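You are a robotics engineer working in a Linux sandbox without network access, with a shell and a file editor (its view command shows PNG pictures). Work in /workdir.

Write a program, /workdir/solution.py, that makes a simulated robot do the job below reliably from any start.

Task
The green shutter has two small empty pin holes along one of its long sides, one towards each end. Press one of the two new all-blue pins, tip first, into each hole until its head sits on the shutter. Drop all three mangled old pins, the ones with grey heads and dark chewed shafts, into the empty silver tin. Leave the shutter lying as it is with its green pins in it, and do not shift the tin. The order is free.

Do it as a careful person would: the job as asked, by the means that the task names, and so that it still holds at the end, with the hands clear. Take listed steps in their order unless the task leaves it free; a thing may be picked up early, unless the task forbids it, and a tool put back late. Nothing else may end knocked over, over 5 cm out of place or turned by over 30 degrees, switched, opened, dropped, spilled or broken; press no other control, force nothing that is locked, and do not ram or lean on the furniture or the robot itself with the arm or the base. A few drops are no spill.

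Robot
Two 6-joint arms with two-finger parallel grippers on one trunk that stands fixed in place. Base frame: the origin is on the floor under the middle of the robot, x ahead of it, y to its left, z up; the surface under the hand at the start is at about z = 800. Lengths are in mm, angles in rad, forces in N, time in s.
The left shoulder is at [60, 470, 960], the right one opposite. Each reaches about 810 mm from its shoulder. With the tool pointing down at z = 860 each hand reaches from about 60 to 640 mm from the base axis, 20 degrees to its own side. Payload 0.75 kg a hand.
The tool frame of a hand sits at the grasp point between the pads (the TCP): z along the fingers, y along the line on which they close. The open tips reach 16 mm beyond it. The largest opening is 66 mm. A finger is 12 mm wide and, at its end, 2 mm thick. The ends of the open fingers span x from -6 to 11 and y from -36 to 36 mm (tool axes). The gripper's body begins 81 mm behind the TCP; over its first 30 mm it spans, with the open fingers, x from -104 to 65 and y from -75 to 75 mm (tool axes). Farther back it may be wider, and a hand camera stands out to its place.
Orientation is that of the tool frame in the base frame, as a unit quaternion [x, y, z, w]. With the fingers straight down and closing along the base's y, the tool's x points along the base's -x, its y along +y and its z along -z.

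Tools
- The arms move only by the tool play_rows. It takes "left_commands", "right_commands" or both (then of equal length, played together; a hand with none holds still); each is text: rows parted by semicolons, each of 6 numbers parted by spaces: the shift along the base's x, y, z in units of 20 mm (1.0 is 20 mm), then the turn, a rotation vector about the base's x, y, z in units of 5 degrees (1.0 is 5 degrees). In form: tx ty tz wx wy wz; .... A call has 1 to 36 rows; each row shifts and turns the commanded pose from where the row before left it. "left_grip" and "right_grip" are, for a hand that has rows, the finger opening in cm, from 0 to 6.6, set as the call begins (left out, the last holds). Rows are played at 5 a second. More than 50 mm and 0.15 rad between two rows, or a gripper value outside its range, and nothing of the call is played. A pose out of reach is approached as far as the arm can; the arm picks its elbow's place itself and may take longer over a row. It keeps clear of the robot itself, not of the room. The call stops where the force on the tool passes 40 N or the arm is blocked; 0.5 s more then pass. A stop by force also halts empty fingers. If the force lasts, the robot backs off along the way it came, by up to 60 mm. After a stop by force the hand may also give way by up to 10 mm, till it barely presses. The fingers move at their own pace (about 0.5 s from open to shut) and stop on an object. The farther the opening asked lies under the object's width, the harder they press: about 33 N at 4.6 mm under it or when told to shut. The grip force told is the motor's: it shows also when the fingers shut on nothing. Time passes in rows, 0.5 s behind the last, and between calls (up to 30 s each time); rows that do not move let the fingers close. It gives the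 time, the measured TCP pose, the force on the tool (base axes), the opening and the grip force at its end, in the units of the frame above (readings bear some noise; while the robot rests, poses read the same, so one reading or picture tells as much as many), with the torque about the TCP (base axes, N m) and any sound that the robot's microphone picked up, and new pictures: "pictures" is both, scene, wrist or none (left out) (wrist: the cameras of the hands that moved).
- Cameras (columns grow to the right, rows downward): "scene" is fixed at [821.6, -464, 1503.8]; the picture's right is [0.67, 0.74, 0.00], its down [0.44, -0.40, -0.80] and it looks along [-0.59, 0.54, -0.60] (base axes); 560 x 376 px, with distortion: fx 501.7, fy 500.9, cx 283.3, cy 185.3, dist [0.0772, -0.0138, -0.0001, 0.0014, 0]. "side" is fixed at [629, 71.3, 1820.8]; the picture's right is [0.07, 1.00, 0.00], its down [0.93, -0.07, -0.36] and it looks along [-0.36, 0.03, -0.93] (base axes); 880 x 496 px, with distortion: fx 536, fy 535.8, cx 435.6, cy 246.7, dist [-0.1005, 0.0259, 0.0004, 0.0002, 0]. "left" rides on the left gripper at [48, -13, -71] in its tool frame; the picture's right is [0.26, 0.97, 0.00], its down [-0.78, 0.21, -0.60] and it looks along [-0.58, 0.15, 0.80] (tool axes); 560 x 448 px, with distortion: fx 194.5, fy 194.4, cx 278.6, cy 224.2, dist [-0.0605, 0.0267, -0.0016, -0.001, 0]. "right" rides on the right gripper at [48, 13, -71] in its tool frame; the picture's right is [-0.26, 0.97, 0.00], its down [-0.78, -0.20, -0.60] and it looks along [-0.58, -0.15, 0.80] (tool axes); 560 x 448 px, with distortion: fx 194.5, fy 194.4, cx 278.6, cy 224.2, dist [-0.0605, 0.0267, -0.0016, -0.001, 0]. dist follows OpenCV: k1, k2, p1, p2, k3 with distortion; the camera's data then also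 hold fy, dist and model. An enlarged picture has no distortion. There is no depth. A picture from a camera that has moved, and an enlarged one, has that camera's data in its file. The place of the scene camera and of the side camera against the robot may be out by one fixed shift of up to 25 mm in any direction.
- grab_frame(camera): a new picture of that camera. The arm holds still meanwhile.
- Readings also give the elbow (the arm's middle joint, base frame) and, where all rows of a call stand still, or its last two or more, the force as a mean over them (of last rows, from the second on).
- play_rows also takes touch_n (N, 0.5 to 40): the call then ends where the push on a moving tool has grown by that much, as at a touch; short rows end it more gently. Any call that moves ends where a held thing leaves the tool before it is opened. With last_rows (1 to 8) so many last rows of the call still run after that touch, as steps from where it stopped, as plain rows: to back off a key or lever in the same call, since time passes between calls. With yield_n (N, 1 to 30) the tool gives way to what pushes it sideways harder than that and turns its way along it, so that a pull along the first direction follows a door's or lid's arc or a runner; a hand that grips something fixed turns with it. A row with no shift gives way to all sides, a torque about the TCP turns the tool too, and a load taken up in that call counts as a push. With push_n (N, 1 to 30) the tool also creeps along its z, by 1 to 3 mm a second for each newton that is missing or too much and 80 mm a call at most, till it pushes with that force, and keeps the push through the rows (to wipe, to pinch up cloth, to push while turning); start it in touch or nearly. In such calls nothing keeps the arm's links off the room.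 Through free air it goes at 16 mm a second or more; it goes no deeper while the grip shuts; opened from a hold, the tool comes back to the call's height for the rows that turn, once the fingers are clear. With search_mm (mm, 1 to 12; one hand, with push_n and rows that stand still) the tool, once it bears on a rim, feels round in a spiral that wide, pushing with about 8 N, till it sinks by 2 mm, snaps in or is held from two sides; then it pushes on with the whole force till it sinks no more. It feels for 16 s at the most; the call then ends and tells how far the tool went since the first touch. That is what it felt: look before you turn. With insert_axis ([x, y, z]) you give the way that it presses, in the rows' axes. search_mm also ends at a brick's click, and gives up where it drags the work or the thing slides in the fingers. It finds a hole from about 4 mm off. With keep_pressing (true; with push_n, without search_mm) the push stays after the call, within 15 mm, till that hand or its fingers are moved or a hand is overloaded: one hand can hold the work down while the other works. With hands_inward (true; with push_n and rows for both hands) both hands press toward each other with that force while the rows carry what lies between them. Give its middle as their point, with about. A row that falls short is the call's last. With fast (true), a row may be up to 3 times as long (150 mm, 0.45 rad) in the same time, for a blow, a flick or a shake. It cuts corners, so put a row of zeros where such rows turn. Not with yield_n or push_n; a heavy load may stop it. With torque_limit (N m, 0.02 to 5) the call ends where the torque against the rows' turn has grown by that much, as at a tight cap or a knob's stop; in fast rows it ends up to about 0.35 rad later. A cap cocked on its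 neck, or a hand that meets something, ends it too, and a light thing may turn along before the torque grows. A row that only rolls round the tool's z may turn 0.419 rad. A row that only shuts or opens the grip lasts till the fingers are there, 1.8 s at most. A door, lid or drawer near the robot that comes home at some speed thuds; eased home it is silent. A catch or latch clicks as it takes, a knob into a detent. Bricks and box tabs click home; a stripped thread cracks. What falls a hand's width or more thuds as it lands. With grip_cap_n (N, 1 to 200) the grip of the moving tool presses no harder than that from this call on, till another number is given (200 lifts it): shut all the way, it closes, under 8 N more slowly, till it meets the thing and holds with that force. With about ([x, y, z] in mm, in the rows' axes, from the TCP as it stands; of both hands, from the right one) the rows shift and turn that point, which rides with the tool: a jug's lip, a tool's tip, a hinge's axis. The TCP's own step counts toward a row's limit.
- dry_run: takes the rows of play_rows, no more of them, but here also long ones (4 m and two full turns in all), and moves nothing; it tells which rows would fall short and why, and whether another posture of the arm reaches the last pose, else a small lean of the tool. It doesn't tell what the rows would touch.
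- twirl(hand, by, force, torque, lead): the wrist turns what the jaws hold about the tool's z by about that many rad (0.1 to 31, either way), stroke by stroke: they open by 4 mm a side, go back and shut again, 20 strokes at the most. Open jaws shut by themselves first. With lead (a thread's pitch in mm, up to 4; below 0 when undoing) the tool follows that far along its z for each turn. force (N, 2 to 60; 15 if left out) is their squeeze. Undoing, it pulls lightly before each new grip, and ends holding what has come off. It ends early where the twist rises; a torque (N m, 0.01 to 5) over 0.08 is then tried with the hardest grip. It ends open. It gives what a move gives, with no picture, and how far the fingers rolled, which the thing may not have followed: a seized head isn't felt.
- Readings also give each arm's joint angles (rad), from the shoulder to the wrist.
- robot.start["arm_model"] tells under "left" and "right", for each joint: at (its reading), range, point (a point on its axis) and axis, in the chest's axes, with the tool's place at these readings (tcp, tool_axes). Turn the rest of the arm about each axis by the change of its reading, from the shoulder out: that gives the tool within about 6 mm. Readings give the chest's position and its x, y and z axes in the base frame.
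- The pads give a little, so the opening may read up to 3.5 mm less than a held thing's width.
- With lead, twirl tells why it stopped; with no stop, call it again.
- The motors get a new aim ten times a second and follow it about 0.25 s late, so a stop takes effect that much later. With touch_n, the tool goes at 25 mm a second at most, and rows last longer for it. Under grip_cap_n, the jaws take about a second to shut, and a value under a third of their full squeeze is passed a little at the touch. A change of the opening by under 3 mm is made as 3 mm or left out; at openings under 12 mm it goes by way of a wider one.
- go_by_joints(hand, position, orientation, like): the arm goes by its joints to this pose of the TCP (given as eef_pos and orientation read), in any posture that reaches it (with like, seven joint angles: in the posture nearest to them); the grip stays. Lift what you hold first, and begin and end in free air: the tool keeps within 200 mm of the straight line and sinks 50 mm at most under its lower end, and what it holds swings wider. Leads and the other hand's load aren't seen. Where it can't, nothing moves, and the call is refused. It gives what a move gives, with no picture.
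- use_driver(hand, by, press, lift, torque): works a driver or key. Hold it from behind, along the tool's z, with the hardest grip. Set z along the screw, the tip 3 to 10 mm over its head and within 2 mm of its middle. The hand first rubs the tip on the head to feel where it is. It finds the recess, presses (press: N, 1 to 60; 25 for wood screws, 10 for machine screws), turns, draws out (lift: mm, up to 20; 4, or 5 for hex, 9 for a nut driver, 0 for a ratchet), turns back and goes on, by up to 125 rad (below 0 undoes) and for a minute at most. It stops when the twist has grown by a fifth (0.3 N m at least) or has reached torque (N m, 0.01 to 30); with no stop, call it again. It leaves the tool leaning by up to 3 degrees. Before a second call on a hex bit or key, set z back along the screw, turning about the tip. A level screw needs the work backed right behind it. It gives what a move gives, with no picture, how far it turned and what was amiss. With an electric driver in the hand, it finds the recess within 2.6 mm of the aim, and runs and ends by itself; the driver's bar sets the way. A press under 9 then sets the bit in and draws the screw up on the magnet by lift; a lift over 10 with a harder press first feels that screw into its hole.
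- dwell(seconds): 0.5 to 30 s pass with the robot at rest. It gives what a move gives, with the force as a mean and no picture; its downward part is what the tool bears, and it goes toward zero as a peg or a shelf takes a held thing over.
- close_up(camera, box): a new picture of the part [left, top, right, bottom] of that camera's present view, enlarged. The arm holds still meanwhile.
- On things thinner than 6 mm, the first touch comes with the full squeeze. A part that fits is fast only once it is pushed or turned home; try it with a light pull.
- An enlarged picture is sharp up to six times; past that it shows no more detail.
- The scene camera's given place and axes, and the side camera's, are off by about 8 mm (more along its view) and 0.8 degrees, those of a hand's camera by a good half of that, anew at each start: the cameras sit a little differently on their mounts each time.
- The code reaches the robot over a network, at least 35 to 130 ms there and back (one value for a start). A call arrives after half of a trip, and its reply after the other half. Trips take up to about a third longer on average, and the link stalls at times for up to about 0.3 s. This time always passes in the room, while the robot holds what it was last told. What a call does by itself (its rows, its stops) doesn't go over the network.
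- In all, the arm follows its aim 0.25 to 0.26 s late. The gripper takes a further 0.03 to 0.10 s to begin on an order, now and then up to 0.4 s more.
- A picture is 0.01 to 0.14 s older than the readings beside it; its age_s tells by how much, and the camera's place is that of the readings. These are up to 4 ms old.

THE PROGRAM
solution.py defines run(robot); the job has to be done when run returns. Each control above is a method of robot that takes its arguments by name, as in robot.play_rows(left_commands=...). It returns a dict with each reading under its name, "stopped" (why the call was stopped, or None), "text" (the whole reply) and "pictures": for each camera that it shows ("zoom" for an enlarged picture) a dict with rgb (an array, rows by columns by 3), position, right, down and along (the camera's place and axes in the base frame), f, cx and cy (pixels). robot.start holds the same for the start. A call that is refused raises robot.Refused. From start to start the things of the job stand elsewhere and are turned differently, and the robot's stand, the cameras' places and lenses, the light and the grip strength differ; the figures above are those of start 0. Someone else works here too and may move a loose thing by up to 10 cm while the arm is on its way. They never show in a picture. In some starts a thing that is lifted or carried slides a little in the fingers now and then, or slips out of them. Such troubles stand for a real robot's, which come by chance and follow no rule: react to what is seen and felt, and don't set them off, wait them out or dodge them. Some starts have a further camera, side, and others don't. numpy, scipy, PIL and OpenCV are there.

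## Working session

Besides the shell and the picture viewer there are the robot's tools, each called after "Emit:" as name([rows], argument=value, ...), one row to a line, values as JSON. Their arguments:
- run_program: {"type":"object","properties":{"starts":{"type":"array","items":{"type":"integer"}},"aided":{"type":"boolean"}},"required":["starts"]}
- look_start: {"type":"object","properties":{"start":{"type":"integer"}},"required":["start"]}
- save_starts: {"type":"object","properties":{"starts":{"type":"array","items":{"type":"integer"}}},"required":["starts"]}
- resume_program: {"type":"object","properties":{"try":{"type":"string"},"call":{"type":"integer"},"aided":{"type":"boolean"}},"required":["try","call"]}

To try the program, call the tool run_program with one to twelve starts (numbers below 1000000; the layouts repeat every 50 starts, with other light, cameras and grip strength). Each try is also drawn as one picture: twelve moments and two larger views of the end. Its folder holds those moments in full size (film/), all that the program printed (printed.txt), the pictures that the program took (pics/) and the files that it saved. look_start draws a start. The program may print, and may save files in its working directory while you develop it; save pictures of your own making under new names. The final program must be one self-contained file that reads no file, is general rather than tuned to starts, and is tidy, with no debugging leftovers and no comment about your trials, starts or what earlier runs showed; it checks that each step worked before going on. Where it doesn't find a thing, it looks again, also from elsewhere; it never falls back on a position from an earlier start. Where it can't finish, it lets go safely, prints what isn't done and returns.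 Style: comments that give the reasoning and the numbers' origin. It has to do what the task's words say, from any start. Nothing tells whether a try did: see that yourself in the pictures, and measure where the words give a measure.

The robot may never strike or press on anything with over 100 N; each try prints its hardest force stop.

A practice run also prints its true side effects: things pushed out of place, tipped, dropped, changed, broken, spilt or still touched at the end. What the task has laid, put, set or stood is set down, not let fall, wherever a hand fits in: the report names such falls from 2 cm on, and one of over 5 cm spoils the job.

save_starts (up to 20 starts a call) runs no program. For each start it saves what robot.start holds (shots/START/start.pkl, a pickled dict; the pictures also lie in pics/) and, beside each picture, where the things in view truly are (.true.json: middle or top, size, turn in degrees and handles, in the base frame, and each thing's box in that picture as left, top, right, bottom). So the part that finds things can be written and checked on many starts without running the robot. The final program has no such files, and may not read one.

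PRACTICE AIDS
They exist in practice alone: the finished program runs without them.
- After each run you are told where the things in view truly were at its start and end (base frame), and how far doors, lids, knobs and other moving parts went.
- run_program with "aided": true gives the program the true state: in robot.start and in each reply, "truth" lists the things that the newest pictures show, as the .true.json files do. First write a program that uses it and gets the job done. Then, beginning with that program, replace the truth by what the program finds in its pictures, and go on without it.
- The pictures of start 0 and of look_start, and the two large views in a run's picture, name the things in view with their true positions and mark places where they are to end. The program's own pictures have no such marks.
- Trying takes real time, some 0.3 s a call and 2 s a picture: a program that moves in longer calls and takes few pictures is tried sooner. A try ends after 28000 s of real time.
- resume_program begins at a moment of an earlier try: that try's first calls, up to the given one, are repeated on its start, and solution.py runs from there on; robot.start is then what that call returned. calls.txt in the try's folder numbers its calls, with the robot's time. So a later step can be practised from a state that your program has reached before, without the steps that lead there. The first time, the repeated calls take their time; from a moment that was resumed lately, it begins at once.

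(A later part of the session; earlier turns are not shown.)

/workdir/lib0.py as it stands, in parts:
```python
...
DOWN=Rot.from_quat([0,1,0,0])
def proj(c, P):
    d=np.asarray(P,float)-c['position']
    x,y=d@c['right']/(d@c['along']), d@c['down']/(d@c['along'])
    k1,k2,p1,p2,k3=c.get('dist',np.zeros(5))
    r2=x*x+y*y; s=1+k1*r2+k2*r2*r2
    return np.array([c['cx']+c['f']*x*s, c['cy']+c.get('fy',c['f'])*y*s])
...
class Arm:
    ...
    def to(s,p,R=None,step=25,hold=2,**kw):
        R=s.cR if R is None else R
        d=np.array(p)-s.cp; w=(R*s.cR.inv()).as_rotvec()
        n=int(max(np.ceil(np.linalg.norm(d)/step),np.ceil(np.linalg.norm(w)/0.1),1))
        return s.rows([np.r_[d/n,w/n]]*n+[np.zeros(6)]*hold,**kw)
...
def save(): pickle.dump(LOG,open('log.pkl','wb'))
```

Emit:
run_program(starts=[0])

```text
start 0: the program ran to its end; ended at 106 s after 115 calls; force stops 0; side effects: none; picture: runs/004_start0/film.png
truly, at the start (base frame, mm): green shutter middle [600.0, 50.0, 876.0], turned 0.0 degrees; mangled pin middle [311.0, -56.0, 806.0], turned 0.0 degrees; scrap tin middle [306.0, 81.0, 837.0], turned -126.0 degrees; mangled pin middle [309.0, 284.0, 806.0], turned 0.0 degrees; mangled pin middle [310.0, -156.0, 806.0], turned 1.0 degrees; new shutter pin middle [310.0, -344.0, 807.0], turned 1.0 degrees; new shutter pin middle [310.0, 444.0, 807.0], turned -179.0 degrees
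truly, at the end (base frame, mm): green shutter middle [600.0, 50.0, 876.0], turned 0.0 degrees; mangled pin middle [311.0, -56.0, 806.0], turned 0.0 degrees; scrap tin middle [306.0, 81.0, 837.0], turned -126.0 degrees; mangled pin middle [309.0, 284.0, 806.0], turned 0.0 degrees; mangled pin middle [310.0, -156.0, 806.0], turned 1.0 degrees; pine batten middle [600.0, -450.0, 832.0], turned -90.0 degrees; new shutter pin middle [310.0, -344.0, 807.0], turned 1.0 degrees; new shutter pin middle [310.0, 444.0, 807.0], turned -179.0 degrees
truly, parts that move: top oak drawer slides from 0 (shut) to 396 (open) mm: 0 at the start, 0 to 0 on the way, 0 at the end; second oak drawer slides from 0 (shut) to 396 (open) mm: 0 at the start, 0 to 0 on the way, 0 at the end
] 
tilt-2 t95.4 cmd [ 433. -495. 1009.] is [ 432.4 -496.9 1010.5] rot [0.82 1.62 0.75] F [ 4.8 -3.8  1.6] gap 65.9 0.0 q [-0.49  0.33  0.    1.65  0.89  1.78 -2.15] 
tilt-2 t96.2 cmd [ 433. -495. 1006.] is [ 432.6 -497.2 1009.6] rot [0.68 1.32 0.95] F [ 6.1 -2.6  3.6] gap 65.9 0.0 q [-0.49  0.33  0.    1.65  0.89  1.78 -2.16] 
tilt-2 t96.9 cmd [ 433. -495. 1003.] is [ 432.  -497.  1007.7] rot [0.64 1.14 0.94] F [ 4.1 -1.8  4.7] gap 65.9 0.0 q [-0.49  0.33  0.    1.66  0.88  1.77 -2.17] 
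tilt-2 t97.7 cmd [ 433. -495. 1000.] is [ 431.4 -496.3 1004.7] rot [0.57 1.07 0.9 ] F [ 4.5 -1.9  4.7] gap 65.9 0.0 q [-0.49  0.33  0.    1.67  0.88  1.76 -2.18] 
tilt-2 t98.5 cmd [ 433. -495.  997.] is [ 431.2 -496.4 1002.8] rot [0.45 0.74 0.99] F [ 1.6 -0.6  5.5] gap 65.9 0.1 q [-0.49  0.33  0.    1.67  0.88  1.76 -2.19] 
tilt-2 t99.3 cmd [ 433. -495.  994.] is [ 431.1 -496.3 1000.8] rot [0.52 0.67 0.95] F [ 2.3 -1.3  6.2] gap 65.9 0.0 q [-0.49  0.33  0.    1.68  0.88  1.75 -2.19] 
tilt-2 t100.0 cmd [ 433. -495.  991.] is [ 430.7 -495.8  998.4] rot [0.38 0.75 0.81] F [ 2.1 -2.3  6.1] gap 65.9 0.0 q [-0.49  0.33  0.    1.68  0.88  1.75 -2.2 ] 
 t101.2 cmd [ 433. -495. 1000.] is [ 429.7 -495.6  999.4] rot [0.68 1.4  0.81] F [-4.31  2.42 -1.84] gap 65.9 0.1 q [-0.49  0.33  0.    1.68  0.88  1.75 -2.19] 
rest t103.8 cmd [ 433. -495. 1000.] is [ 429.9 -495.6  999.7] rot [0.64 1.36 0.88] F [-3.95  2.03 -2.29] gap 65.9 0.0 q [-0.49  0.33  0.    1.68  0.88  1.75 -2.19] 
rest t106.3 cmd [ 433. -495. 1000.] is [ 430.  -495.6  999.9] rot [0.64 1.36 0.88] F [-2.79  1.58 -1.75] gap 65.9 0.1 q [-0.49  0.33  0.    1.68  0.88  1.75 -2.19] 
clock: 106.3
left_eef_pos: [310.4, 171.3, 1082.3]
left_orientation: [0.0, 1.0, 0.006, -0.003]
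left_force: [-0.2, 1.0, 0.0]
left_mean force: [-0.02, 0.21, -0.05]
left_wrist_torque: [0.0, 0.01, -0.03]
left_finger_gap: 65.9
left_gripper_force: 0.0
left_joint angles: [0.874, 0.119, 0.0, 1.349, -0.002, 1.689, 0.873]
left_elbow: [121.1, 397.9, 1251.1]
right_eef_pos: [430.0, -495.6, 999.9]
right_orientation: [0.611, -0.61, -0.367, -0.347]
right_force: [-2.5, 2.6, -1.9]
right_mean force: [-2.79, 1.58, -1.75]
right_wrist_torque: [-0.18, -0.13, -0.2]
right_finger_gap: 65.9
right_gripper_force: 0.1
right_joint angles: [-0.489, 0.328, 0.0, 1.681, 0.88, 1.754, -2.187]
right_elbow: [195.0, -542.0, 1225.0]
right joints allow a turn about the tool's z of: [5.236, -0.873]
chest position: [0.0, 0.1, 960.0]
chest axes: [[1.0, 0.0, 0.0], [0.0, 1.0, 0.0], [0.0, 0.0, 1.0]]
```

```bash
cd /workdir; ls runs/004_start0; cat > kin.py <<'E'
import numpy as np
from scipy.spatial.transform import Rotation as Rot
class Kin:
    def __init__(s,m,chest=(0,0,960)):
        s.m=m; s.at=np.array(m['at']); s.pt=np.array(m['point'])+chest; s.ax=np.array(m['axis']); s.tcp=np.array(m['tcp'])+chest
        s.R0=Rot.from_matrix(np.array(m['tool_axes']).T); s.J=[0,1,3,4,5,6]
    def fk(s,q):
        R=Rot.identity(); t=np.zeros(3); A=[];P=[]
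        for j in s.J:
            a=R.apply(s.ax[j]/np.linalg.norm(s.ax[j])); p=R.apply(s.pt[j])+t
            r=Rot.from_rotvec(a*(q[j]-s.at[j])); R=r*R; t=r.apply(t-p)+p; A.append(a);P.append(p)
        x=R.apply(s.tcp)+t
        J=np.array([np.r_[np.cross(a,x-p),a] for a,p in zip(A,P)]).T
        return x,R*s.R0,J
E
python3 -c "
import pickle,numpy as np
from kin import *
np.set_printoptions(precision=1,suppress=True,linewidth=200)
L=pickle.load(open('runs/004_start0/log.pkl','rb'))
K=Kin(pickle.load(open('shots/0/start.pkl','rb'))['arm_model']['right'])
for l in L:
    r=l['r']; q=np.array(r['right_joint angles']); x,R,J=K.fk(q); p=np.array(r['right_eef_pos']); Rm=Rot.from_quat(r['right_orientation'])
    e=np.r_[l['cp']-p,(Rot.from_quat(l['cR'])*Rm.inv()).as_rotvec()]
    print(l['tag'].ljust(7),l['cp'],p,'fk',x-p,'dq(mrad)',1000*np.linalg.solve(J,e),'q',(q[K.J]*1000).astype(int))
"
```

```text
calls.txt
film
film.png
log.pkl
pics
printed.txt
solution.py
        [ 330. -400. 1020.] [ 328.9 -399.9 1020.8] fk [0.4 0.1 0. ] dq(mrad) [  5.9  -6.7   8.9 -10.2 -18.2   9.3] q [ 248 -246 1967   10 1436  244]
        [ 330. -400.  960.] [ 327.1 -401.3  966.9] fk [-0.1  0.1  0.4] dq(mrad) [  9.5  24.    1.  -10.8 -16.4  14.9] q [ 244 -225 2131   12 1229  237]
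down+0  [ 333. -400.  960.] [ 327.3 -401.2  963.5] fk [0.2 0.1 0.5] dq(mrad) [  6.2  19.4  -6.8 -10.2 -18.6  11.5] q [ 244 -213 2131   12 1227  237]
down+0  [ 336. -400.  960.] [ 330.7 -401.   964.2] fk [-0.2  0.4 -0.5] dq(mrad) [  6.9  20.4  -5.4 -11.7 -18.5  12.7] q [ 243 -202 2121   12 1227  236]
down+0  [ 339. -400.  960.] [ 334.  -401.5  964.4] fk [0.2 0.  0.2] dq(mrad) [  8.5  21.2  -5.7 -11.2 -17.2  14.1] q [ 237 -194 2110   12 1227  230]
down+0  [ 342. -400.  960.] [ 337.5 -400.9  964.2] fk [-0.2 -0.1 -0.2] dq(mrad) [  7.1  17.6  -3.  -11.7 -18.2  12.9] q [ 236 -182 2100   12 1227  230]
down+0  [ 345. -400.  960.] [ 341.  -401.4  964.4] fk [0.4 0.2 0.6] dq(mrad) [  8.9  17.7  -2.6 -11.2 -16.8  14.5] q [ 232 -173 2087   12 1227  225]
down+0  [ 348. -400.  960.] [ 343.6 -401.1  964. ] fk [ 0.  -0.2 -0.2] dq(mrad) [  7.8  17.   -3.5 -11.7 -17.2  13.6] q [ 230 -162 2080   12 1227  223]
down+0  [ 351. -400.  960.] [ 346.  -400.8  964. ] fk [-0.3  0.  -0.3] dq(mrad) [  6.3  18.6  -5.4 -11.7 -17.   12.1] q [ 230 -155 2073   12 1227  223]
down-0  [ 348. -400.  960.] [ 346.2 -400.8  964.1] fk [-0.2  0.1 -0.1] dq(mrad) [  8.5   9.9   4.1 -11.2 -15.8  14.1] q [ 230 -155 2072   12 1227  223]
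down-0  [ 345. -400.  960.] [ 344.2 -401.2  962.3] fk [-0.3 -0.  -0.2] dq(mrad) [ 10.2   1.    7.  -10.5 -16.1  15.6] q [ 230 -155 2079   12 1227  222]
down-0  [ 342. -400.  960.] [ 341.4 -402.   960.3] fk [0.2 0.2 0.1] dq(mrad) [ 14.3  -6.5   7.6 -12.3 -17.   20.4] q [ 230 -157 2087   12 1227  222]
down-0  [ 339. -400.  960.] [ 339.3 -401.7  960.5] fk [ 0.  0. -0.] dq(mrad) [ 14.1  -9.3  11.2 -12.3 -17.8  22.2] q [ 232 -164 2094   12 1227  223]
down-0  [ 336. -400.  960.] [ 335.7 -401.1  960.5] fk [-0.6 -0.1 -0.2] dq(mrad) [ 11.8  -7.8   9.5 -12.4 -17.5  20. ] q [ 237 -176 2107   12 1227  229]
down-0  [ 333. -400.  960.] [ 333.  -401.5  960.6] fk [ 0.1 -0.2 -0.3] dq(mrad) [ 13.5  -8.4  10.4 -12.4 -17.8  21.7] q [ 237 -183 2114   12 1227  229]
down-0  [ 330. -400.  960.] [ 329.6 -402.2  960.9] fk [-0.1 -0.4  0. ] dq(mrad) [ 15.5  -5.    7.9 -11.9 -16.9  23.4] q [ 237 -197 2126   12 1227  229]
down-0  [ 327. -400.  960.] [ 326.6 -402.2  960.5] fk [-0.1  0.  -0.1] dq(mrad) [ 16.   -6.7   8.2 -12.4 -17.3  24.1] q [ 241 -204 2135   12 1227  232]
down-0  [ 324. -400.  960.] [ 324.4 -402.7  960.7] fk [-0.2 -0.1 -0.1] dq(mrad) [ 18.2  -7.4   9.5 -11.9 -16.   26.2] q [ 241 -213 2143   12 1227  232]
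down-0  [ 321. -400.  960.] [ 320.7 -402.5  960.5] fk [-0.  -0.3 -0.2] dq(mrad) [ 17.5  -6.8   8.1 -12.4 -17.1  25.7] q [ 244 -223 2154   12 1227  236]
        [ 330. -400.  960.] [ 324.3 -402.9  963.9] fk [-0.2  0.1 -0.6] dq(mrad) [ 13.5  22.9  -8.5 -11.7 -18.1  19.2] q [ 241 -223 2143   12 1227  234]
down+1  [ 330. -397.  960.] [ 324.4 -401.   964.2] fk [-0.3 -0.4 -0.6] dq(mrad) [ 17.3  23.9  -8.4 -11.7 -19.2  25.1] q [ 246 -223 2142   12 1227  237]
down+1  [ 330. -394.  960.] [ 324.9 -397.9  963.6] fk [ 0.2 -0.1 -0.2] dq(mrad) [ 17.4  20.4  -7.2 -12.2 -18.6  25.4] q [ 257 -216 2136   12 1227  248]
down+1  [ 330. -391.  960.] [ 324.9 -394.4  963.9] fk [-0.5  0.2 -0.5] dq(mrad) [ 15.   21.8  -7.6 -11.8 -17.6  22.9] q [ 271 -215 2135   12 1227  262]
down+1  [ 330. -388.  960.] [ 324.2 -390.3  963.3] fk [-0.3 -0.3 -0.5] dq(mrad) [ 10.6  21.1  -9.2 -12.4 -17.   18.7] q [ 284 -211 2133   12 1227  276]
down+1  [ 330. -385.  960.] [ 324.6 -387.5  963.5] fk [-0.2 -0.4 -0.1] dq(mrad) [ 11.5  20.4  -7.8 -12.5 -17.6  19.6] q [ 293 -209 2129   12 1227  284]
down+1  [ 330. -382.  960.] [ 324.9 -385.3  963.9] fk [ 0.2 -0.4  0.1] dq(mrad) [ 14.   22.   -7.9 -11.9 -17.1  21.9] q [ 300 -208 2126   12 1225  291]
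down+1  [ 330. -379.  960.] [ 324.7 -382.6  963.7] fk [ 0.   0.  -0.3] dq(mrad) [ 15.   21.5  -8.3 -12.6 -18.   23.1] q [ 311 -204 2124   12 1225  302]
down-1  [ 330. -382.  960.] [ 325.3 -384.2  964. ] fk [-0.1  0.1 -0.6] dq(mrad) [ 10.6  19.8  -5.5 -11.9 -17.2  16.5] q [ 305 -204 2124   12 1225  298]
down-1  [ 330. -385.  960.] [ 326.2 -386.1  963.8] fk [0.3 0.  0.2] dq(mrad) [  7.9  15.6  -2.1 -11.9 -16.5  13.8] q [ 297 -204 2122   12 1225  290]
down-1  [ 330. -388.  960.] [ 327.4 -389.6  964. ] fk [ 0.2 -0.2 -0. ] dq(mrad) [ 11.   12.4   1.8 -11.9 -17.4  16.8] q [ 283 -204 2122   12 1225  278]
down-1  [ 330. -391.  960.] [ 327.6 -391.7  963.9] fk [ 0.6 -0.   0.1] dq(mrad) [  8.1  10.8   3.  -11.9 -17.   14. ] q [ 276 -204 2122   12 1225  271]
down-1  [ 330. -394.  960.] [ 328.4 -394.4  963.7] fk [ 0.  -0.4 -0.3] dq(mrad) [  7.9   7.7   5.4 -11.8 -16.4  13.8] q [ 265 -204 2124   12 1225  260]
down-1  [ 330. -397.  960.] [ 328.9 -397.4  963.2] fk [-0.4  0.3 -0.3] dq(mrad) [  8.4   5.5   5.8 -11.8 -14.7  14.3] q [ 257 -204 2126   12 1225  250]
down-1  [ 330. -400.  960.] [ 328.6 -400.6  962.3] fk [-0.1 -0.2 -0.3] dq(mrad) [  8.2   2.6   5.5 -10.7 -16.   13.7] q [ 244 -204 2129   12 1225  237]
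down-1  [ 330. -403.  960.] [ 328.9 -403.8  961.8] fk [ 0.4 -0.3  0.2] dq(mrad) [  9.1   1.1   5.2 -10.6 -14.3  14.6] q [ 232 -204 2129   12 1225  225]
down-1  [ 330. -406.  960.] [ 329.3 -405.9  961.8] fk [-0.1 -0.2 -0.3] dq(mrad) [  6.3  -0.9   7.2 -10.5 -14.4  11.8] q [ 225 -204 2131   12 1225  218]
down-1  [ 330. -409.  960.] [ 329.8 -409.3  961.6] fk [ 0.1 -0.  -0.1] dq(mrad) [  8.3  -3.8   9.3 -10.8 -15.7  13.9] q [ 213 -204 2131   12 1225  206]
        [ 330. -400.  960.] [ 327.9 -402.1  961.4] fk [-0.2 -0.4  0.1] dq(mrad) [ 13.1   3.6   1.3 -11.  -14.9  20.8] q [ 239 -206 2133   12 1225  230]
down+2  [ 330. -400.  963.] [ 326.3 -402.4  961.9] fk [-0.2 -0.4  0.1] dq(mrad) [ 14.2   0.7  -4.9 -12.8 -13.6  22.5] q [ 239 -206 2131   12 1236  230]
down+2  [ 330. -400.  966.] [ 326.6 -402.1  964.1] fk [-0.1 -0.1 -0.1] dq(mrad) [ 13.7  -2.7  -4.5 -13.3 -12.6  22.1] q [ 241 -206 2124   12 1244  232]
down+2  [ 330. -400.  969.] [ 326.4 -401.   966.6] fk [-0.  -0.3  0.5] dq(mrad) [ 10.   -4.7  -4.3 -13.9 -12.6  18.4] q [ 244 -208 2115   12 1257  237]
down+2  [ 330. -400.  972.] [ 326.1 -401.1  969.1] fk [ 0.1 -0.3  0.3] dq(mrad) [ 10.1  -4.1  -6.6 -13.8 -10.8  18.4] q [ 244 -211 2110   12 1265  237]
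down+2  [ 330. -400.  975.] [ 326.5 -401.   971.5] fk [-0.  -0.3 -0.1] dq(mrad) [ 10.1  -6.1  -6.8 -13.8  -8.7  18.3] q [ 244 -211 2103   12 1274  237]
down+2  [ 330. -400.  978.] [ 326.5 -400.9  973.9] fk [ 0.  -0.4  0. ] dq(mrad) [  9.7  -6.7  -8.3 -13.8  -6.6  17.9] q [ 244 -215 2098   12 1281  237]
down+2  [ 330. -400.  981.] [ 326.2 -400.9  978.3] fk [ 0.3 -0.4 -0.4] dq(mrad) [  8.4  -5.7  -4.4 -12.2 -13.9  15.8] q [ 244 -218 2087   12 1297  237]
down-2  [ 330. -400.  978.] [ 327.  -400.8  978.4] fk [ 0.1 -0.3 -0.2] dq(mrad) [  8.1  -2.6   3.5 -11.2 -21.   15.1] q [ 244 -218 2086   12 1295  237]
down-2  [ 330. -400.  975.] [ 328.3 -400.9  977.4] fk [ 0.3 -0.1  0.5] dq(mrad) [  9.6   0.8   7.4 -11.4 -20.1  14.7] q [ 243 -220 2089   12 1283  237]
down-2  [ 330. -400.  972.] [ 328.8 -400.6  975.3] fk [ 0.2 -0.4  0.5] dq(mrad) [  9.4   4.2   7.4 -12.  -17.1  14.8] q [ 243 -220 2096   12 1271  237]
down-2  [ 330. -400.  969.] [ 328.2 -401.1  972.6] fk [-0.2 -0.1  0.1] dq(mrad) [ 10.6   6.9   5.8 -12.1 -18.2  16.2] q [ 243 -220 2107   12 1260  237]
down-2  [ 330. -400.  966.] [ 328.5 -400.9  970.9] fk [-0.5 -0.3 -0.2] dq(mrad) [ 10.9  10.2   7.2 -13.2 -18.6  16.9] q [ 243 -220 2114   12 1250  237]
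down-2  [ 330. -400.  963.] [ 329.1 -400.8  969. ] fk [-0.  -0.2  0.3] dq(mrad) [ 10.1  13.4   8.  -11.8 -16.7  15.7] q [ 243 -220 2119   12 1237  237]
down-2  [ 330. -400.  960.] [ 329.  -400.9  967.2] fk [-0.  -0.1  0.1] dq(mrad) [ 11.1  18.2   7.6 -12.9 -16.7  17.2] q [ 243 -220 2126   12 1227  237]
down-2  [ 330. -400.  957.] [ 328.4 -401.   964.7] fk [-0.3 -0.2 -0.5] dq(mrad) [ 10.9  21.1   6.6 -12.9 -18.7  17.1] q [ 243 -218 2135   12 1218  237]
down-2  [ 330. -400.  954.] [ 329.3 -400.7  961.4] fk [-0.3 -0.3  0. ] dq(mrad) [ 10.7  17.8   8.7 -13.  -17.5  17. ] q [ 243 -213 2140   12 1206  237]
down-2  [ 330. -400.  951.] [ 328.8 -400.7  959.3] fk [-0.5 -0.5 -0.4] dq(mrad) [ 10.2  20.8   9.  -13.  -20.8  14.6] q [ 243 -211 2147   12 1199  237]
        [ 330. -400.  960.] [ 326.4 -401.4  961.3] fk [ 0.1 -0.2  0.1] dq(mrad) [ 10.5   9.3  -4.7 -12.7 -12.1  16.8] q [ 243 -211 2138   12 1222  237]
rest    [ 330. -400.  960.] [ 326.8 -401.3  961.8] fk [0.  0.  0.2] dq(mrad) [ 10.2   9.9  -3.4 -12.2 -12.   16.3] q [ 244 -211 2136   12 1223  237]
rest    [ 330. -400.  960.] [ 326.9 -400.8  962.3] fk [-0.2 -0.1 -0.3] dq(mrad) [  8.5   9.8  -1.5 -12.2 -13.7  14.6] q [ 244 -211 2136   14 1223  237]
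        [ 433. -495. 1000.] [ 428.9 -495.3 1001.7] fk [-0.2  0.2 -0. ] dq(mrad) [  1.   -2.2   5.4   9.1 -25.8 -12.5] q [ -489   319  1684   876  1754 -2183]
tilt+0  [ 436. -495. 1000.] [ 432.3 -496.7 1001.7] fk [-0.1  0.2  0.1] dq(mrad) [  4.5  -2.1   5.9   8.1 -23.9  -6.5] q [ -489   328  1670   880  1754 -2185]
tilt+0  [ 439. -495. 1000.] [ 435.4 -496.9 1002. ] fk [ 0.1 -0.4 -0.5] dq(mrad) [  4.8  -2.8   7.6   7.9 -25.6  -9.2] q [ -487   337  1656   881  1754 -2176]
tilt+0  [ 442. -495. 1000.] [ 438.2 -496.1 1001.2] fk [-0.2 -0.  -0.2] dq(mrad) [  2.8  -4.1   6.3   8.3 -25.5  -8.3] q [ -482   346  1646   885  1756 -2173]
tilt+0  [ 445. -495. 1000.] [ 440.6 -495.9 1001.1] fk [0.1 0.2 0.6] dq(mrad) [  3.   -2.3   3.2   8.5 -24.8  -7.1] q [ -478   351  1635   887  1756 -2169]
tilt+0  [ 448. -495. 1000.] [ 443.8 -496.4 1001.8] fk [0.  0.  0.2] dq(mrad) [  4.1  -1.5   4.8   8.1 -25.4  -6. ] q [ -476   358  1621   888  1756 -2162]
tilt+0  [ 451. -495. 1000.] [ 446.9 -496.8 1001.1] fk [-0.   0.3  0.6] dq(mrad) [  4.7  -3.2   5.1   8.6 -25.   -4.4] q [ -473   368  1607   890  1758 -2157]
tilt+0  [ 454. -495. 1000.] [ 449.8 -496.5 1001.5] fk [-0.   0.4  0.3] dq(mrad) [  4.5  -3.    4.9   6.9 -26.4  -6.8] q [ -469   375  1595   892  1758 -2152]
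tilt-0  [ 451. -495. 1000.] [ 449.8 -496.6 1001.3] fk [ 0.   0.4 -0.3] dq(mrad) [  1.1 -11.8  19.    6.1 -27.6 -13.4] q [ -469   379  1593   892  1761 -2152]
tilt-0  [ 448. -495. 1000.] [ 448.9 -496.2 1000.6] fk [ 0.1  0.4 -0.4] dq(mrad) [ -1.6 -21.6  29.    2.5 -31.6 -17.6] q [ -469   379  1597   892  1761 -2152]
tilt-0  [ 445. -495. 1000.] [ 445.8 -497.4  998.3] fk [0.1 0.2 0. ] dq(mrad) [  1.2 -29.   29.3   2.7 -33.8 -20.6] q [ -476   379  1609   892  1765 -2154]
tilt-0  [ 442. -495. 1000.] [ 442.  -496.8  994.8] fk [-0.2  0.4  0.3] dq(mrad) [  0.2 -36.5  24.8   4.1 -34.3 -19. ] q [ -478   377  1627   888  1765 -2162]
tilt-0  [ 439. -495. 1000.] [ 438.2 -495.3  995. ] fk [-0.2 -0.1 -0. ] dq(mrad) [ -2.1 -33.8  19.5   3.  -33.6 -17.8] q [ -480   368  1644   887  1765 -2168]
tilt-0  [ 436. -495. 1000.] [ 434.8 -495.9  995.1] fk [-0.5 -0.   0.2] dq(mrad) [ -0.6 -33.5  19.    4.1 -34.6 -16.7] q [ -485   358  1658   883  1765 -2173]
tilt-0  [ 433. -495. 1000.] [ 432.5 -496.   995. ] fk [-0.1  0.1 -0.4] dq(mrad) [ -1.1 -35.6  22.    3.9 -34.6 -17.7] q [ -487   354  1667   881  1763 -2178]
tilt-0  [ 430. -495. 1000.] [ 429.2 -496.2  994.8] fk [-0.   0.7 -0.2] dq(mrad) [ -0.5 -35.4  20.6   4.7 -34.3 -16.3] q [ -490   346  1681   880  1763 -2187]
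tilt-0  [ 427. -495. 1000.] [ 426.4 -495.6  994.5] fk [ 0.1 -0.2  0.5] dq(mrad) [ -1.5 -37.2  19.9   2.6 -34.4 -14.2] q [ -494   337  1693   878  1761 -2192]
tilt-0  [ 424. -495. 1000.] [ 424.3 -495.7  994.8] fk [-0.1  0.1 -0. ] dq(mrad) [ -2.3 -37.5  22.5   2.4 -32.6 -16.9] q [ -496   332  1702   876  1761 -2196]
        [ 433. -495. 1000.] [ 427.7 -495.7  998. ] fk [0.1 0.5 0.1] dq(mrad) [  3.8 -11.7  -0.2   7.9 -28.8  -6.5] q [ -490   330  1686   876  1759 -2190]
tilt+1  [ 433. -492. 1000.] [ 429.1 -494.   998. ] fk [-0.2 -0.2 -0.1] dq(mrad) [  4.2 -17.4  10.   10.2 -32.4  -8.9] q [ -487   330  1686   878  1754 -2187]
tilt+1  [ 433. -489. 1000.] [ 430.2 -491.9  998.1] fk [-0.3  0.3 -0.1] dq(mrad) [  4.9 -20.9  16.2  10.2 -34.   -8.7] q [ -480   330  1686   881  1751 -2185]
tilt+1  [ 433. -486. 1000.] [ 431.4 -489.1  997.6] fk [-0.1  0.3 -0.2] dq(mrad) [  3.8 -25.1  21.4  10.4 -34.   -8.8] q [ -473   330  1688   885  1744 -2182]
tilt+1  [ 433. -483. 1000.] [ 431.  -486.4  996.1] fk [-0.2  0.1 -0.1] dq(mrad) [  5.5 -28.   18.1   9.6 -33.5  -8.4] q [ -468   330  1695   887  1740 -2180]
tilt+1  [ 433. -480. 1000.] [ 431.6 -483.5  995.1] fk [0.2 0.  0. ] dq(mrad) [  5.  -32.3  20.7   9.7 -33.9 -10. ] q [ -461   330  1698   890  1733 -2176]
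tilt+1  [ 433. -477. 1000.] [ 432.4 -480.1  994.4] fk [ 0.1 -0.2 -0.3] dq(mrad) [  3.4 -37.1  23.9   8.4 -35.2 -11.2] q [ -454   330  1703   895  1726 -2173]
tilt+1  [ 433. -474. 1000.] [ 431.7 -477.2  994.5] fk [-0.2  0.4  0.1] dq(mrad) [  4.5 -35.3  21.1   8.9 -35.4  -9.8] q [ -447   323  1712   897  1721 -2173]
tilt-1  [ 433. -477. 1000.] [ 431.2 -476.7  994.7] fk [-0.1  0.1  0.2] dq(mrad) [ -2.5 -28.1  11.4   5.8 -27.2 -11. ] q [ -447   321  1714   897  1721 -2173]
tilt-1  [ 433. -480. 1000.] [ 430.7 -479.   995.3] fk [ 0.2 -0.2  0.3] dq(mrad) [ -2.3 -23.3   5.4   2.6 -24.  -14.7] q [ -454   321  1712   897  1724 -2173]
tilt-1  [ 433. -483. 1000.] [ 430.4 -482.6  997.3] fk [0.1 0.3 0.1] dq(mrad) [ -0.6 -19.7   7.4   2.5 -27.8 -14.3] q [ -461   321  1705   894  1733 -2173]
tilt-1  [ 433. -486. 1000.] [ 430.2 -484.8  997.9] fk [ 0.3  0.3 -0. ] dq(mrad) [ -2.6 -16.3   6.    3.3 -26.2 -16.8] q [ -466   321  1702   892  1735 -2175]
tilt-1  [ 433. -489. 1000.] [ 430.7 -487.6  999.8] fk [-0.1 -0.4 -0.1] dq(mrad) [ -3.4 -12.3   8.2   2.  -26.  -18.8] q [ -473   321  1693   888  1742 -2175]
tilt-1  [ 433. -492. 1000.] [ 429.8 -490.1 1000.1] fk [0.5 0.1 0.2] dq(mrad) [ -2.9  -5.8   0.5   1.5 -20.9 -16.8] q [ -478   321  1691   887  1745 -2176]
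tilt-1  [ 433. -495. 1000.] [ 429.7 -493.5 1001.6] fk [0.3 0.3 0.2] dq(mrad) [ -2.5  -3.7   4.1   3.2 -24.3 -16.4] q [ -485   321  1684   883  1752 -2180]
tilt-1  [ 433. -498. 1000.] [ 429.9 -496.4 1003. ] fk [ 0.1 -0.2 -0.1] dq(mrad) [ -2.8  -1.6   6.1   2.  -25.9 -15.9] q [ -492   323  1676   880  1759 -2182]
tilt-1  [ 433. -501. 1000.] [ 430.2 -499.1 1003.8] fk [-0.3  0.1 -0.2] dq(mrad) [ -3.7  -0.9   7.8   1.  -26.8 -18.4] q [ -497   326  1669   878  1766 -2182]
tilt-1  [ 433. -504. 1000.] [ 430.8 -502.1 1002.5] fk [ 0.2 -0.2 -0.1] dq(mrad) [ -4.6  -4.3   8.7   1.7 -24.7 -18.8] q [ -503   335  1660   876  1770 -2183]
        [ 433. -495. 1000.] [ 430.9 -497.9  999.7] fk [0.1 0.2 0.1] dq(mrad) [  4.3 -17.7  19.    9.  -32.8 -11.5] q [ -492   335  1669   876  1761 -2185]
tilt+2  [ 433. -495. 1003.] [ 431.  -497.6  999.9] fk [0.2 0.  0.2] dq(mrad) [  4.2 -21.6  13.6   8.1 -27.3  -9.1] q [ -492   335  1669   878  1761 -2182]
tilt+2  [ 433. -495. 1006.] [ 430.5 -497.2 1000.6] fk [0.4 0.7 0.2] dq(mrad) [  3.5 -24.6   9.2   9.6 -24.7 -10. ] q [ -490   335  1669   880  1765 -2173]
tilt+2  [ 433. -495. 1009.] [ 430.7 -497.  1002.1] fk [-0.1  0.7 -0.3] dq(mrad) [  3.1 -30.1   9.3   8.2 -26.   -9.7] q [ -490   335  1667   881  1770 -2166]
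tilt+2  [ 433. -495. 1012.] [ 430.9 -497.1 1003.7] fk [-0.3  0.8  0. ] dq(mrad) [  2.8 -33.1   8.6   8.9 -24.4 -10.8] q [ -490   335  1662   883  1777 -2159]
tilt+2  [ 433. -495. 1015.] [ 431.3 -497.2 1005.9] fk [-0.2  0.4  0.3] dq(mrad) [  2.8 -37.2  10.2   7.5 -26.1 -11.6] q [ -490   333  1655   883  1782 -2150]
tilt+2  [ 433. -495. 1018.] [ 431.2 -496.6 1007.4] fk [-0.  -0.   0.1] dq(mrad) [  2.1 -37.2   4.7   7.  -20.9 -10.4] q [ -490   332  1653   885  1785 -2145]
tilt+2  [ 433. -495. 1021.] [ 430.5 -496.3 1011.2] fk [ 0.2 -0.1  0.1] dq(mrad) [  1.4 -34.5   4.    8.7 -23.2 -10.2] q [ -490   326  1649   887  1792 -2140]
tilt-2  [ 433. -495. 1018.] [ 430.5 -496.3 1011.4] fk [ 0.2 -0.1  0.2] dq(mrad) [  1.  -31.1  10.3   7.8 -30.3 -15.6] q [ -490   325  1649   887  1792 -2140]
tilt-2  [ 433. -495. 1015.] [ 431.1 -496.6 1011. ] fk [ 0.4 -0.   0.1] dq(mrad) [  1.7 -27.9  15.2   5.  -33.  -16.5] q [ -490   325  1649   887  1787 -2145]
tilt-2  [ 433. -495. 1012.] [ 432.  -496.8 1010.8] fk [0.  0.4 0. ] dq(mrad) [  1.5 -23.6  20.9   3.6 -33.9 -20.4] q [ -489   325  1649   887  1784 -2149]
tilt-2  [ 433. -495. 1009.] [ 432.4 -496.9 1010.5] fk [ 0.3  0.3 -0.1] dq(mrad) [  1.8 -17.9  23.7   2.1 -34.  -21.1] q [ -489   325  1649   887  1780 -2155]
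tilt-2  [ 433. -495. 1006.] [ 432.6 -497.2 1009.6] fk [0.4 0.3 0.2] dq(mrad) [  1.5 -15.5  29.2   3.3 -37.9 -20.7] q [ -489   325  1649   885  1777 -2162]
tilt-2  [ 433. -495. 1003.] [ 432.  -497.  1007.7] fk [0.2 0.4 0. ] dq(mrad) [  2.  -10.9  26.6   3.1 -37.6 -19.3] q [ -489   325  1656   883  1772 -2169]
tilt-2  [ 433. -495. 1000.] [ 431.4 -496.3 1004.7] fk [-0.4 -0.1 -0. ] dq(mrad) [  1.3  -7.   21.5   3.5 -34.6 -18. ] q [ -490   325  1667   881  1765 -2178]
tilt-2  [ 433. -495.  997.] [ 431.2 -496.4 1002.8] fk [-0.2  0.1  0.1] dq(mrad) [  1.6  -3.5  21.5   4.3 -34.6 -14.5] q [ -490   325  1672   880  1758 -2189]
tilt-2  [ 433. -495.  994.] [ 431.1 -496.3 1000.8] fk [0.2 0.  0.4] dq(mrad) [  2.1  -1.5  21.3   2.7 -35.8 -15.3] q [ -490   326  1676   880  1752 -2194]
tilt-2  [ 433. -495.  991.] [ 430.7 -495.8  998.4] fk [ 0.3 -0.1  0.4] dq(mrad) [  1.3   2.9  18.3   3.4 -33.5 -19.1] q [ -490   328  1682   880  1747 -2197]
        [ 433. -495. 1000.] [ 429.7 -495.6  999.4] fk [ 0.4 -0.1 -0. ] dq(mrad) [  1.8 -10.3   5.9   6.2 -25.3  -8.8] q [ -490   328  1682   880  1752 -2187]
rest    [ 433. -495. 1000.] [ 429.9 -495.6  999.7] fk [-0.1  0.4 -0.1] dq(mrad) [  1.2 -10.5   7.8   6.7 -26.1  -9. ] q [ -489   328  1682   880  1754 -2187]
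rest    [ 433. -495. 1000.] [ 430.  -495.6  999.9] fk [ 0.   0.3 -0.1] dq(mrad) [  1.1 -10.5   8.5   6.5 -26.5  -9.7] q [ -489   328  1681   880  1754 -2187]
```

```bash
cd /workdir; python3 -c "
import pickle,numpy as np
from kin import *
np.set_printoptions(precision=3,suppress=True,linewidth=200)
L=pickle.load(open('runs/004_start0/log.pkl','rb'))
K=Kin(pickle.load(open('shots/0/start.pkl','rb'))['arm_model']['right'])
for nm in ('down','tilt'):
  E=[];T=[]
  for l in L:
    if not l['tag'].startswith(nm): continue
    r=l['r']; q=np.array(r['right_joint angles']); x,R,J=K.fk(q); p=np.array(r['right_eef_pos']); Rm=Rot.from_quat(r['right_orientation'])
    e=np.r_[l['cp']-p,(Rot.from_quat(l['cR'])*Rm.inv()).as_rotvec()]
    E.append(np.linalg.solve(J,e)); T.append(J.T@np.r_[np.array(r['right_force'])/1000,r['right_wrist_torque']])
  E=np.array(E);T=np.array(T)
  for j in range(6):
    k,b=np.polyfit(E[:,j],T[:,j],1); print(nm,j,'kp %.1f'%-k,'off %.2f'%b,'tau range',T[:,j].min().round(2),T[:,j].max().round(2),'corr %.2f'%np.corrcoef(E[:,j],T[:,j])[0,1])
"
```

```text
down 0 kp 58.0 off 0.63 tau range -0.58 0.61 corr -0.60
down 1 kp 10.1 off 0.32 tau range -1.65 2.37 corr -0.10
down 2 kp 463.6 off 0.51 tau range -4.3 4.72 corr -0.94
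down 3 kp -111.4 off 1.28 tau range -0.46 0.41 corr 0.43
down 4 kp 142.6 off -2.44 tau range -2.66 2.6 corr -0.21
down 5 kp 6.2 off 0.09 tau range -0.08 0.09 corr -0.66
tilt 0 kp 99.8 off -0.06 tau range -2.97 2.47 corr -0.17
tilt 1 kp 71.6 off -0.89 tau range -1.76 2.76 corr -0.88
tilt 2 kp 276.3 off 3.94 tau range -3.46 3.48 corr -0.89
tilt 3 kp 117.8 off 0.53 tau range -1.65 1.21 corr -0.36
tilt 4 kp -204.3 off 5.72 tau range -3.03 2.4 corr 0.58
tilt 5 kp 2.6 off -0.04 tau range -0.06 0.05 corr -0.46
```

```bash
cd /workdir; cat >> lib0.py <<'E'
Z=np.array([0,0,1.])
def frame(x,z): return Rot.from_matrix(np.array([x,np.cross(z,x),z]).T)
def grasp_R(u,al):
    u=np.array(u,float); return frame(np.cos(al)*u+np.sin(al)*Z,np.sin(al)*u-np.cos(al)*Z)
def insert_R(psi,al):
    h=np.array([np.cos(psi),np.sin(psi),0]); return frame(-np.sin(al)*h-np.cos(al)*Z,np.cos(al)*h-np.sin(al)*Z)
def thing(robot,name,key):
    return sorted([t for t in robot.start['truth'] if t['name']==name],key=key)
def zoom_at(robot,cam,c,P,half):
    u,v=proj(c,P); w=half;h=half*0.8
    u=np.clip(u,w,560-w);v=np.clip(v,h,448-h)
    return robot.close_up(camera=cam,box=[int(u-w),int(v-h),int(u+w),int(v+h)])['pictures']['zoom']
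E
cat > exp.py <<'E'
def run(robot):
    S=np.array(thing(robot,'green shutter',lambda t:0)[0]['centre'])
    al=np.radians(35)
    for hand,sg in (('right',-1),('left',1)):
        a=Arm(robot,hand)
        pin=S+[-290,sg*394,-69]; hole=S+[-167,sg*545,11]
        u=np.array([0,sg,0.])
        a.to((a.cp[0],a.cp[1],1080))
        a.to((S[0]-230,S[1]+sg*370,1080),DOWN,pictures='wrist',tag='survey')
        R=grasp_R(u,al); g=pin-u*22
        a.to(g+[0,0,200],R)
        a.to(g+[0,0,110],R,pictures='both',tag='hover',grip=30)
        c=a.r['pictures'][hand]; zoom_at(robot,hand,c,pin,70)
        a.to(g+[0,0,40],R,pictures='both',tag='hover')
        c=a.r['pictures'][hand]; zoom_at(robot,hand,c,pin,80)
        a.to(g+[0,0,200],R)
        for psi in (90,60,30):
            Ri=insert_R(np.radians(-sg*psi),al)
            a.to(hole+[0,0,130],Ri)
            a.to(hole+[0,0,75],Ri,pictures='both',tag='hole')
            c=a.r['pictures'][hand]; zoom_at(robot,hand,c,hole,46)
            a.to(hole+[0,0,130],Ri)
        a.to(hole+[-50,0,150],DOWN)
    save()
E
cat lib0.py exp.py > solution.py
```

```text
(no output)
```

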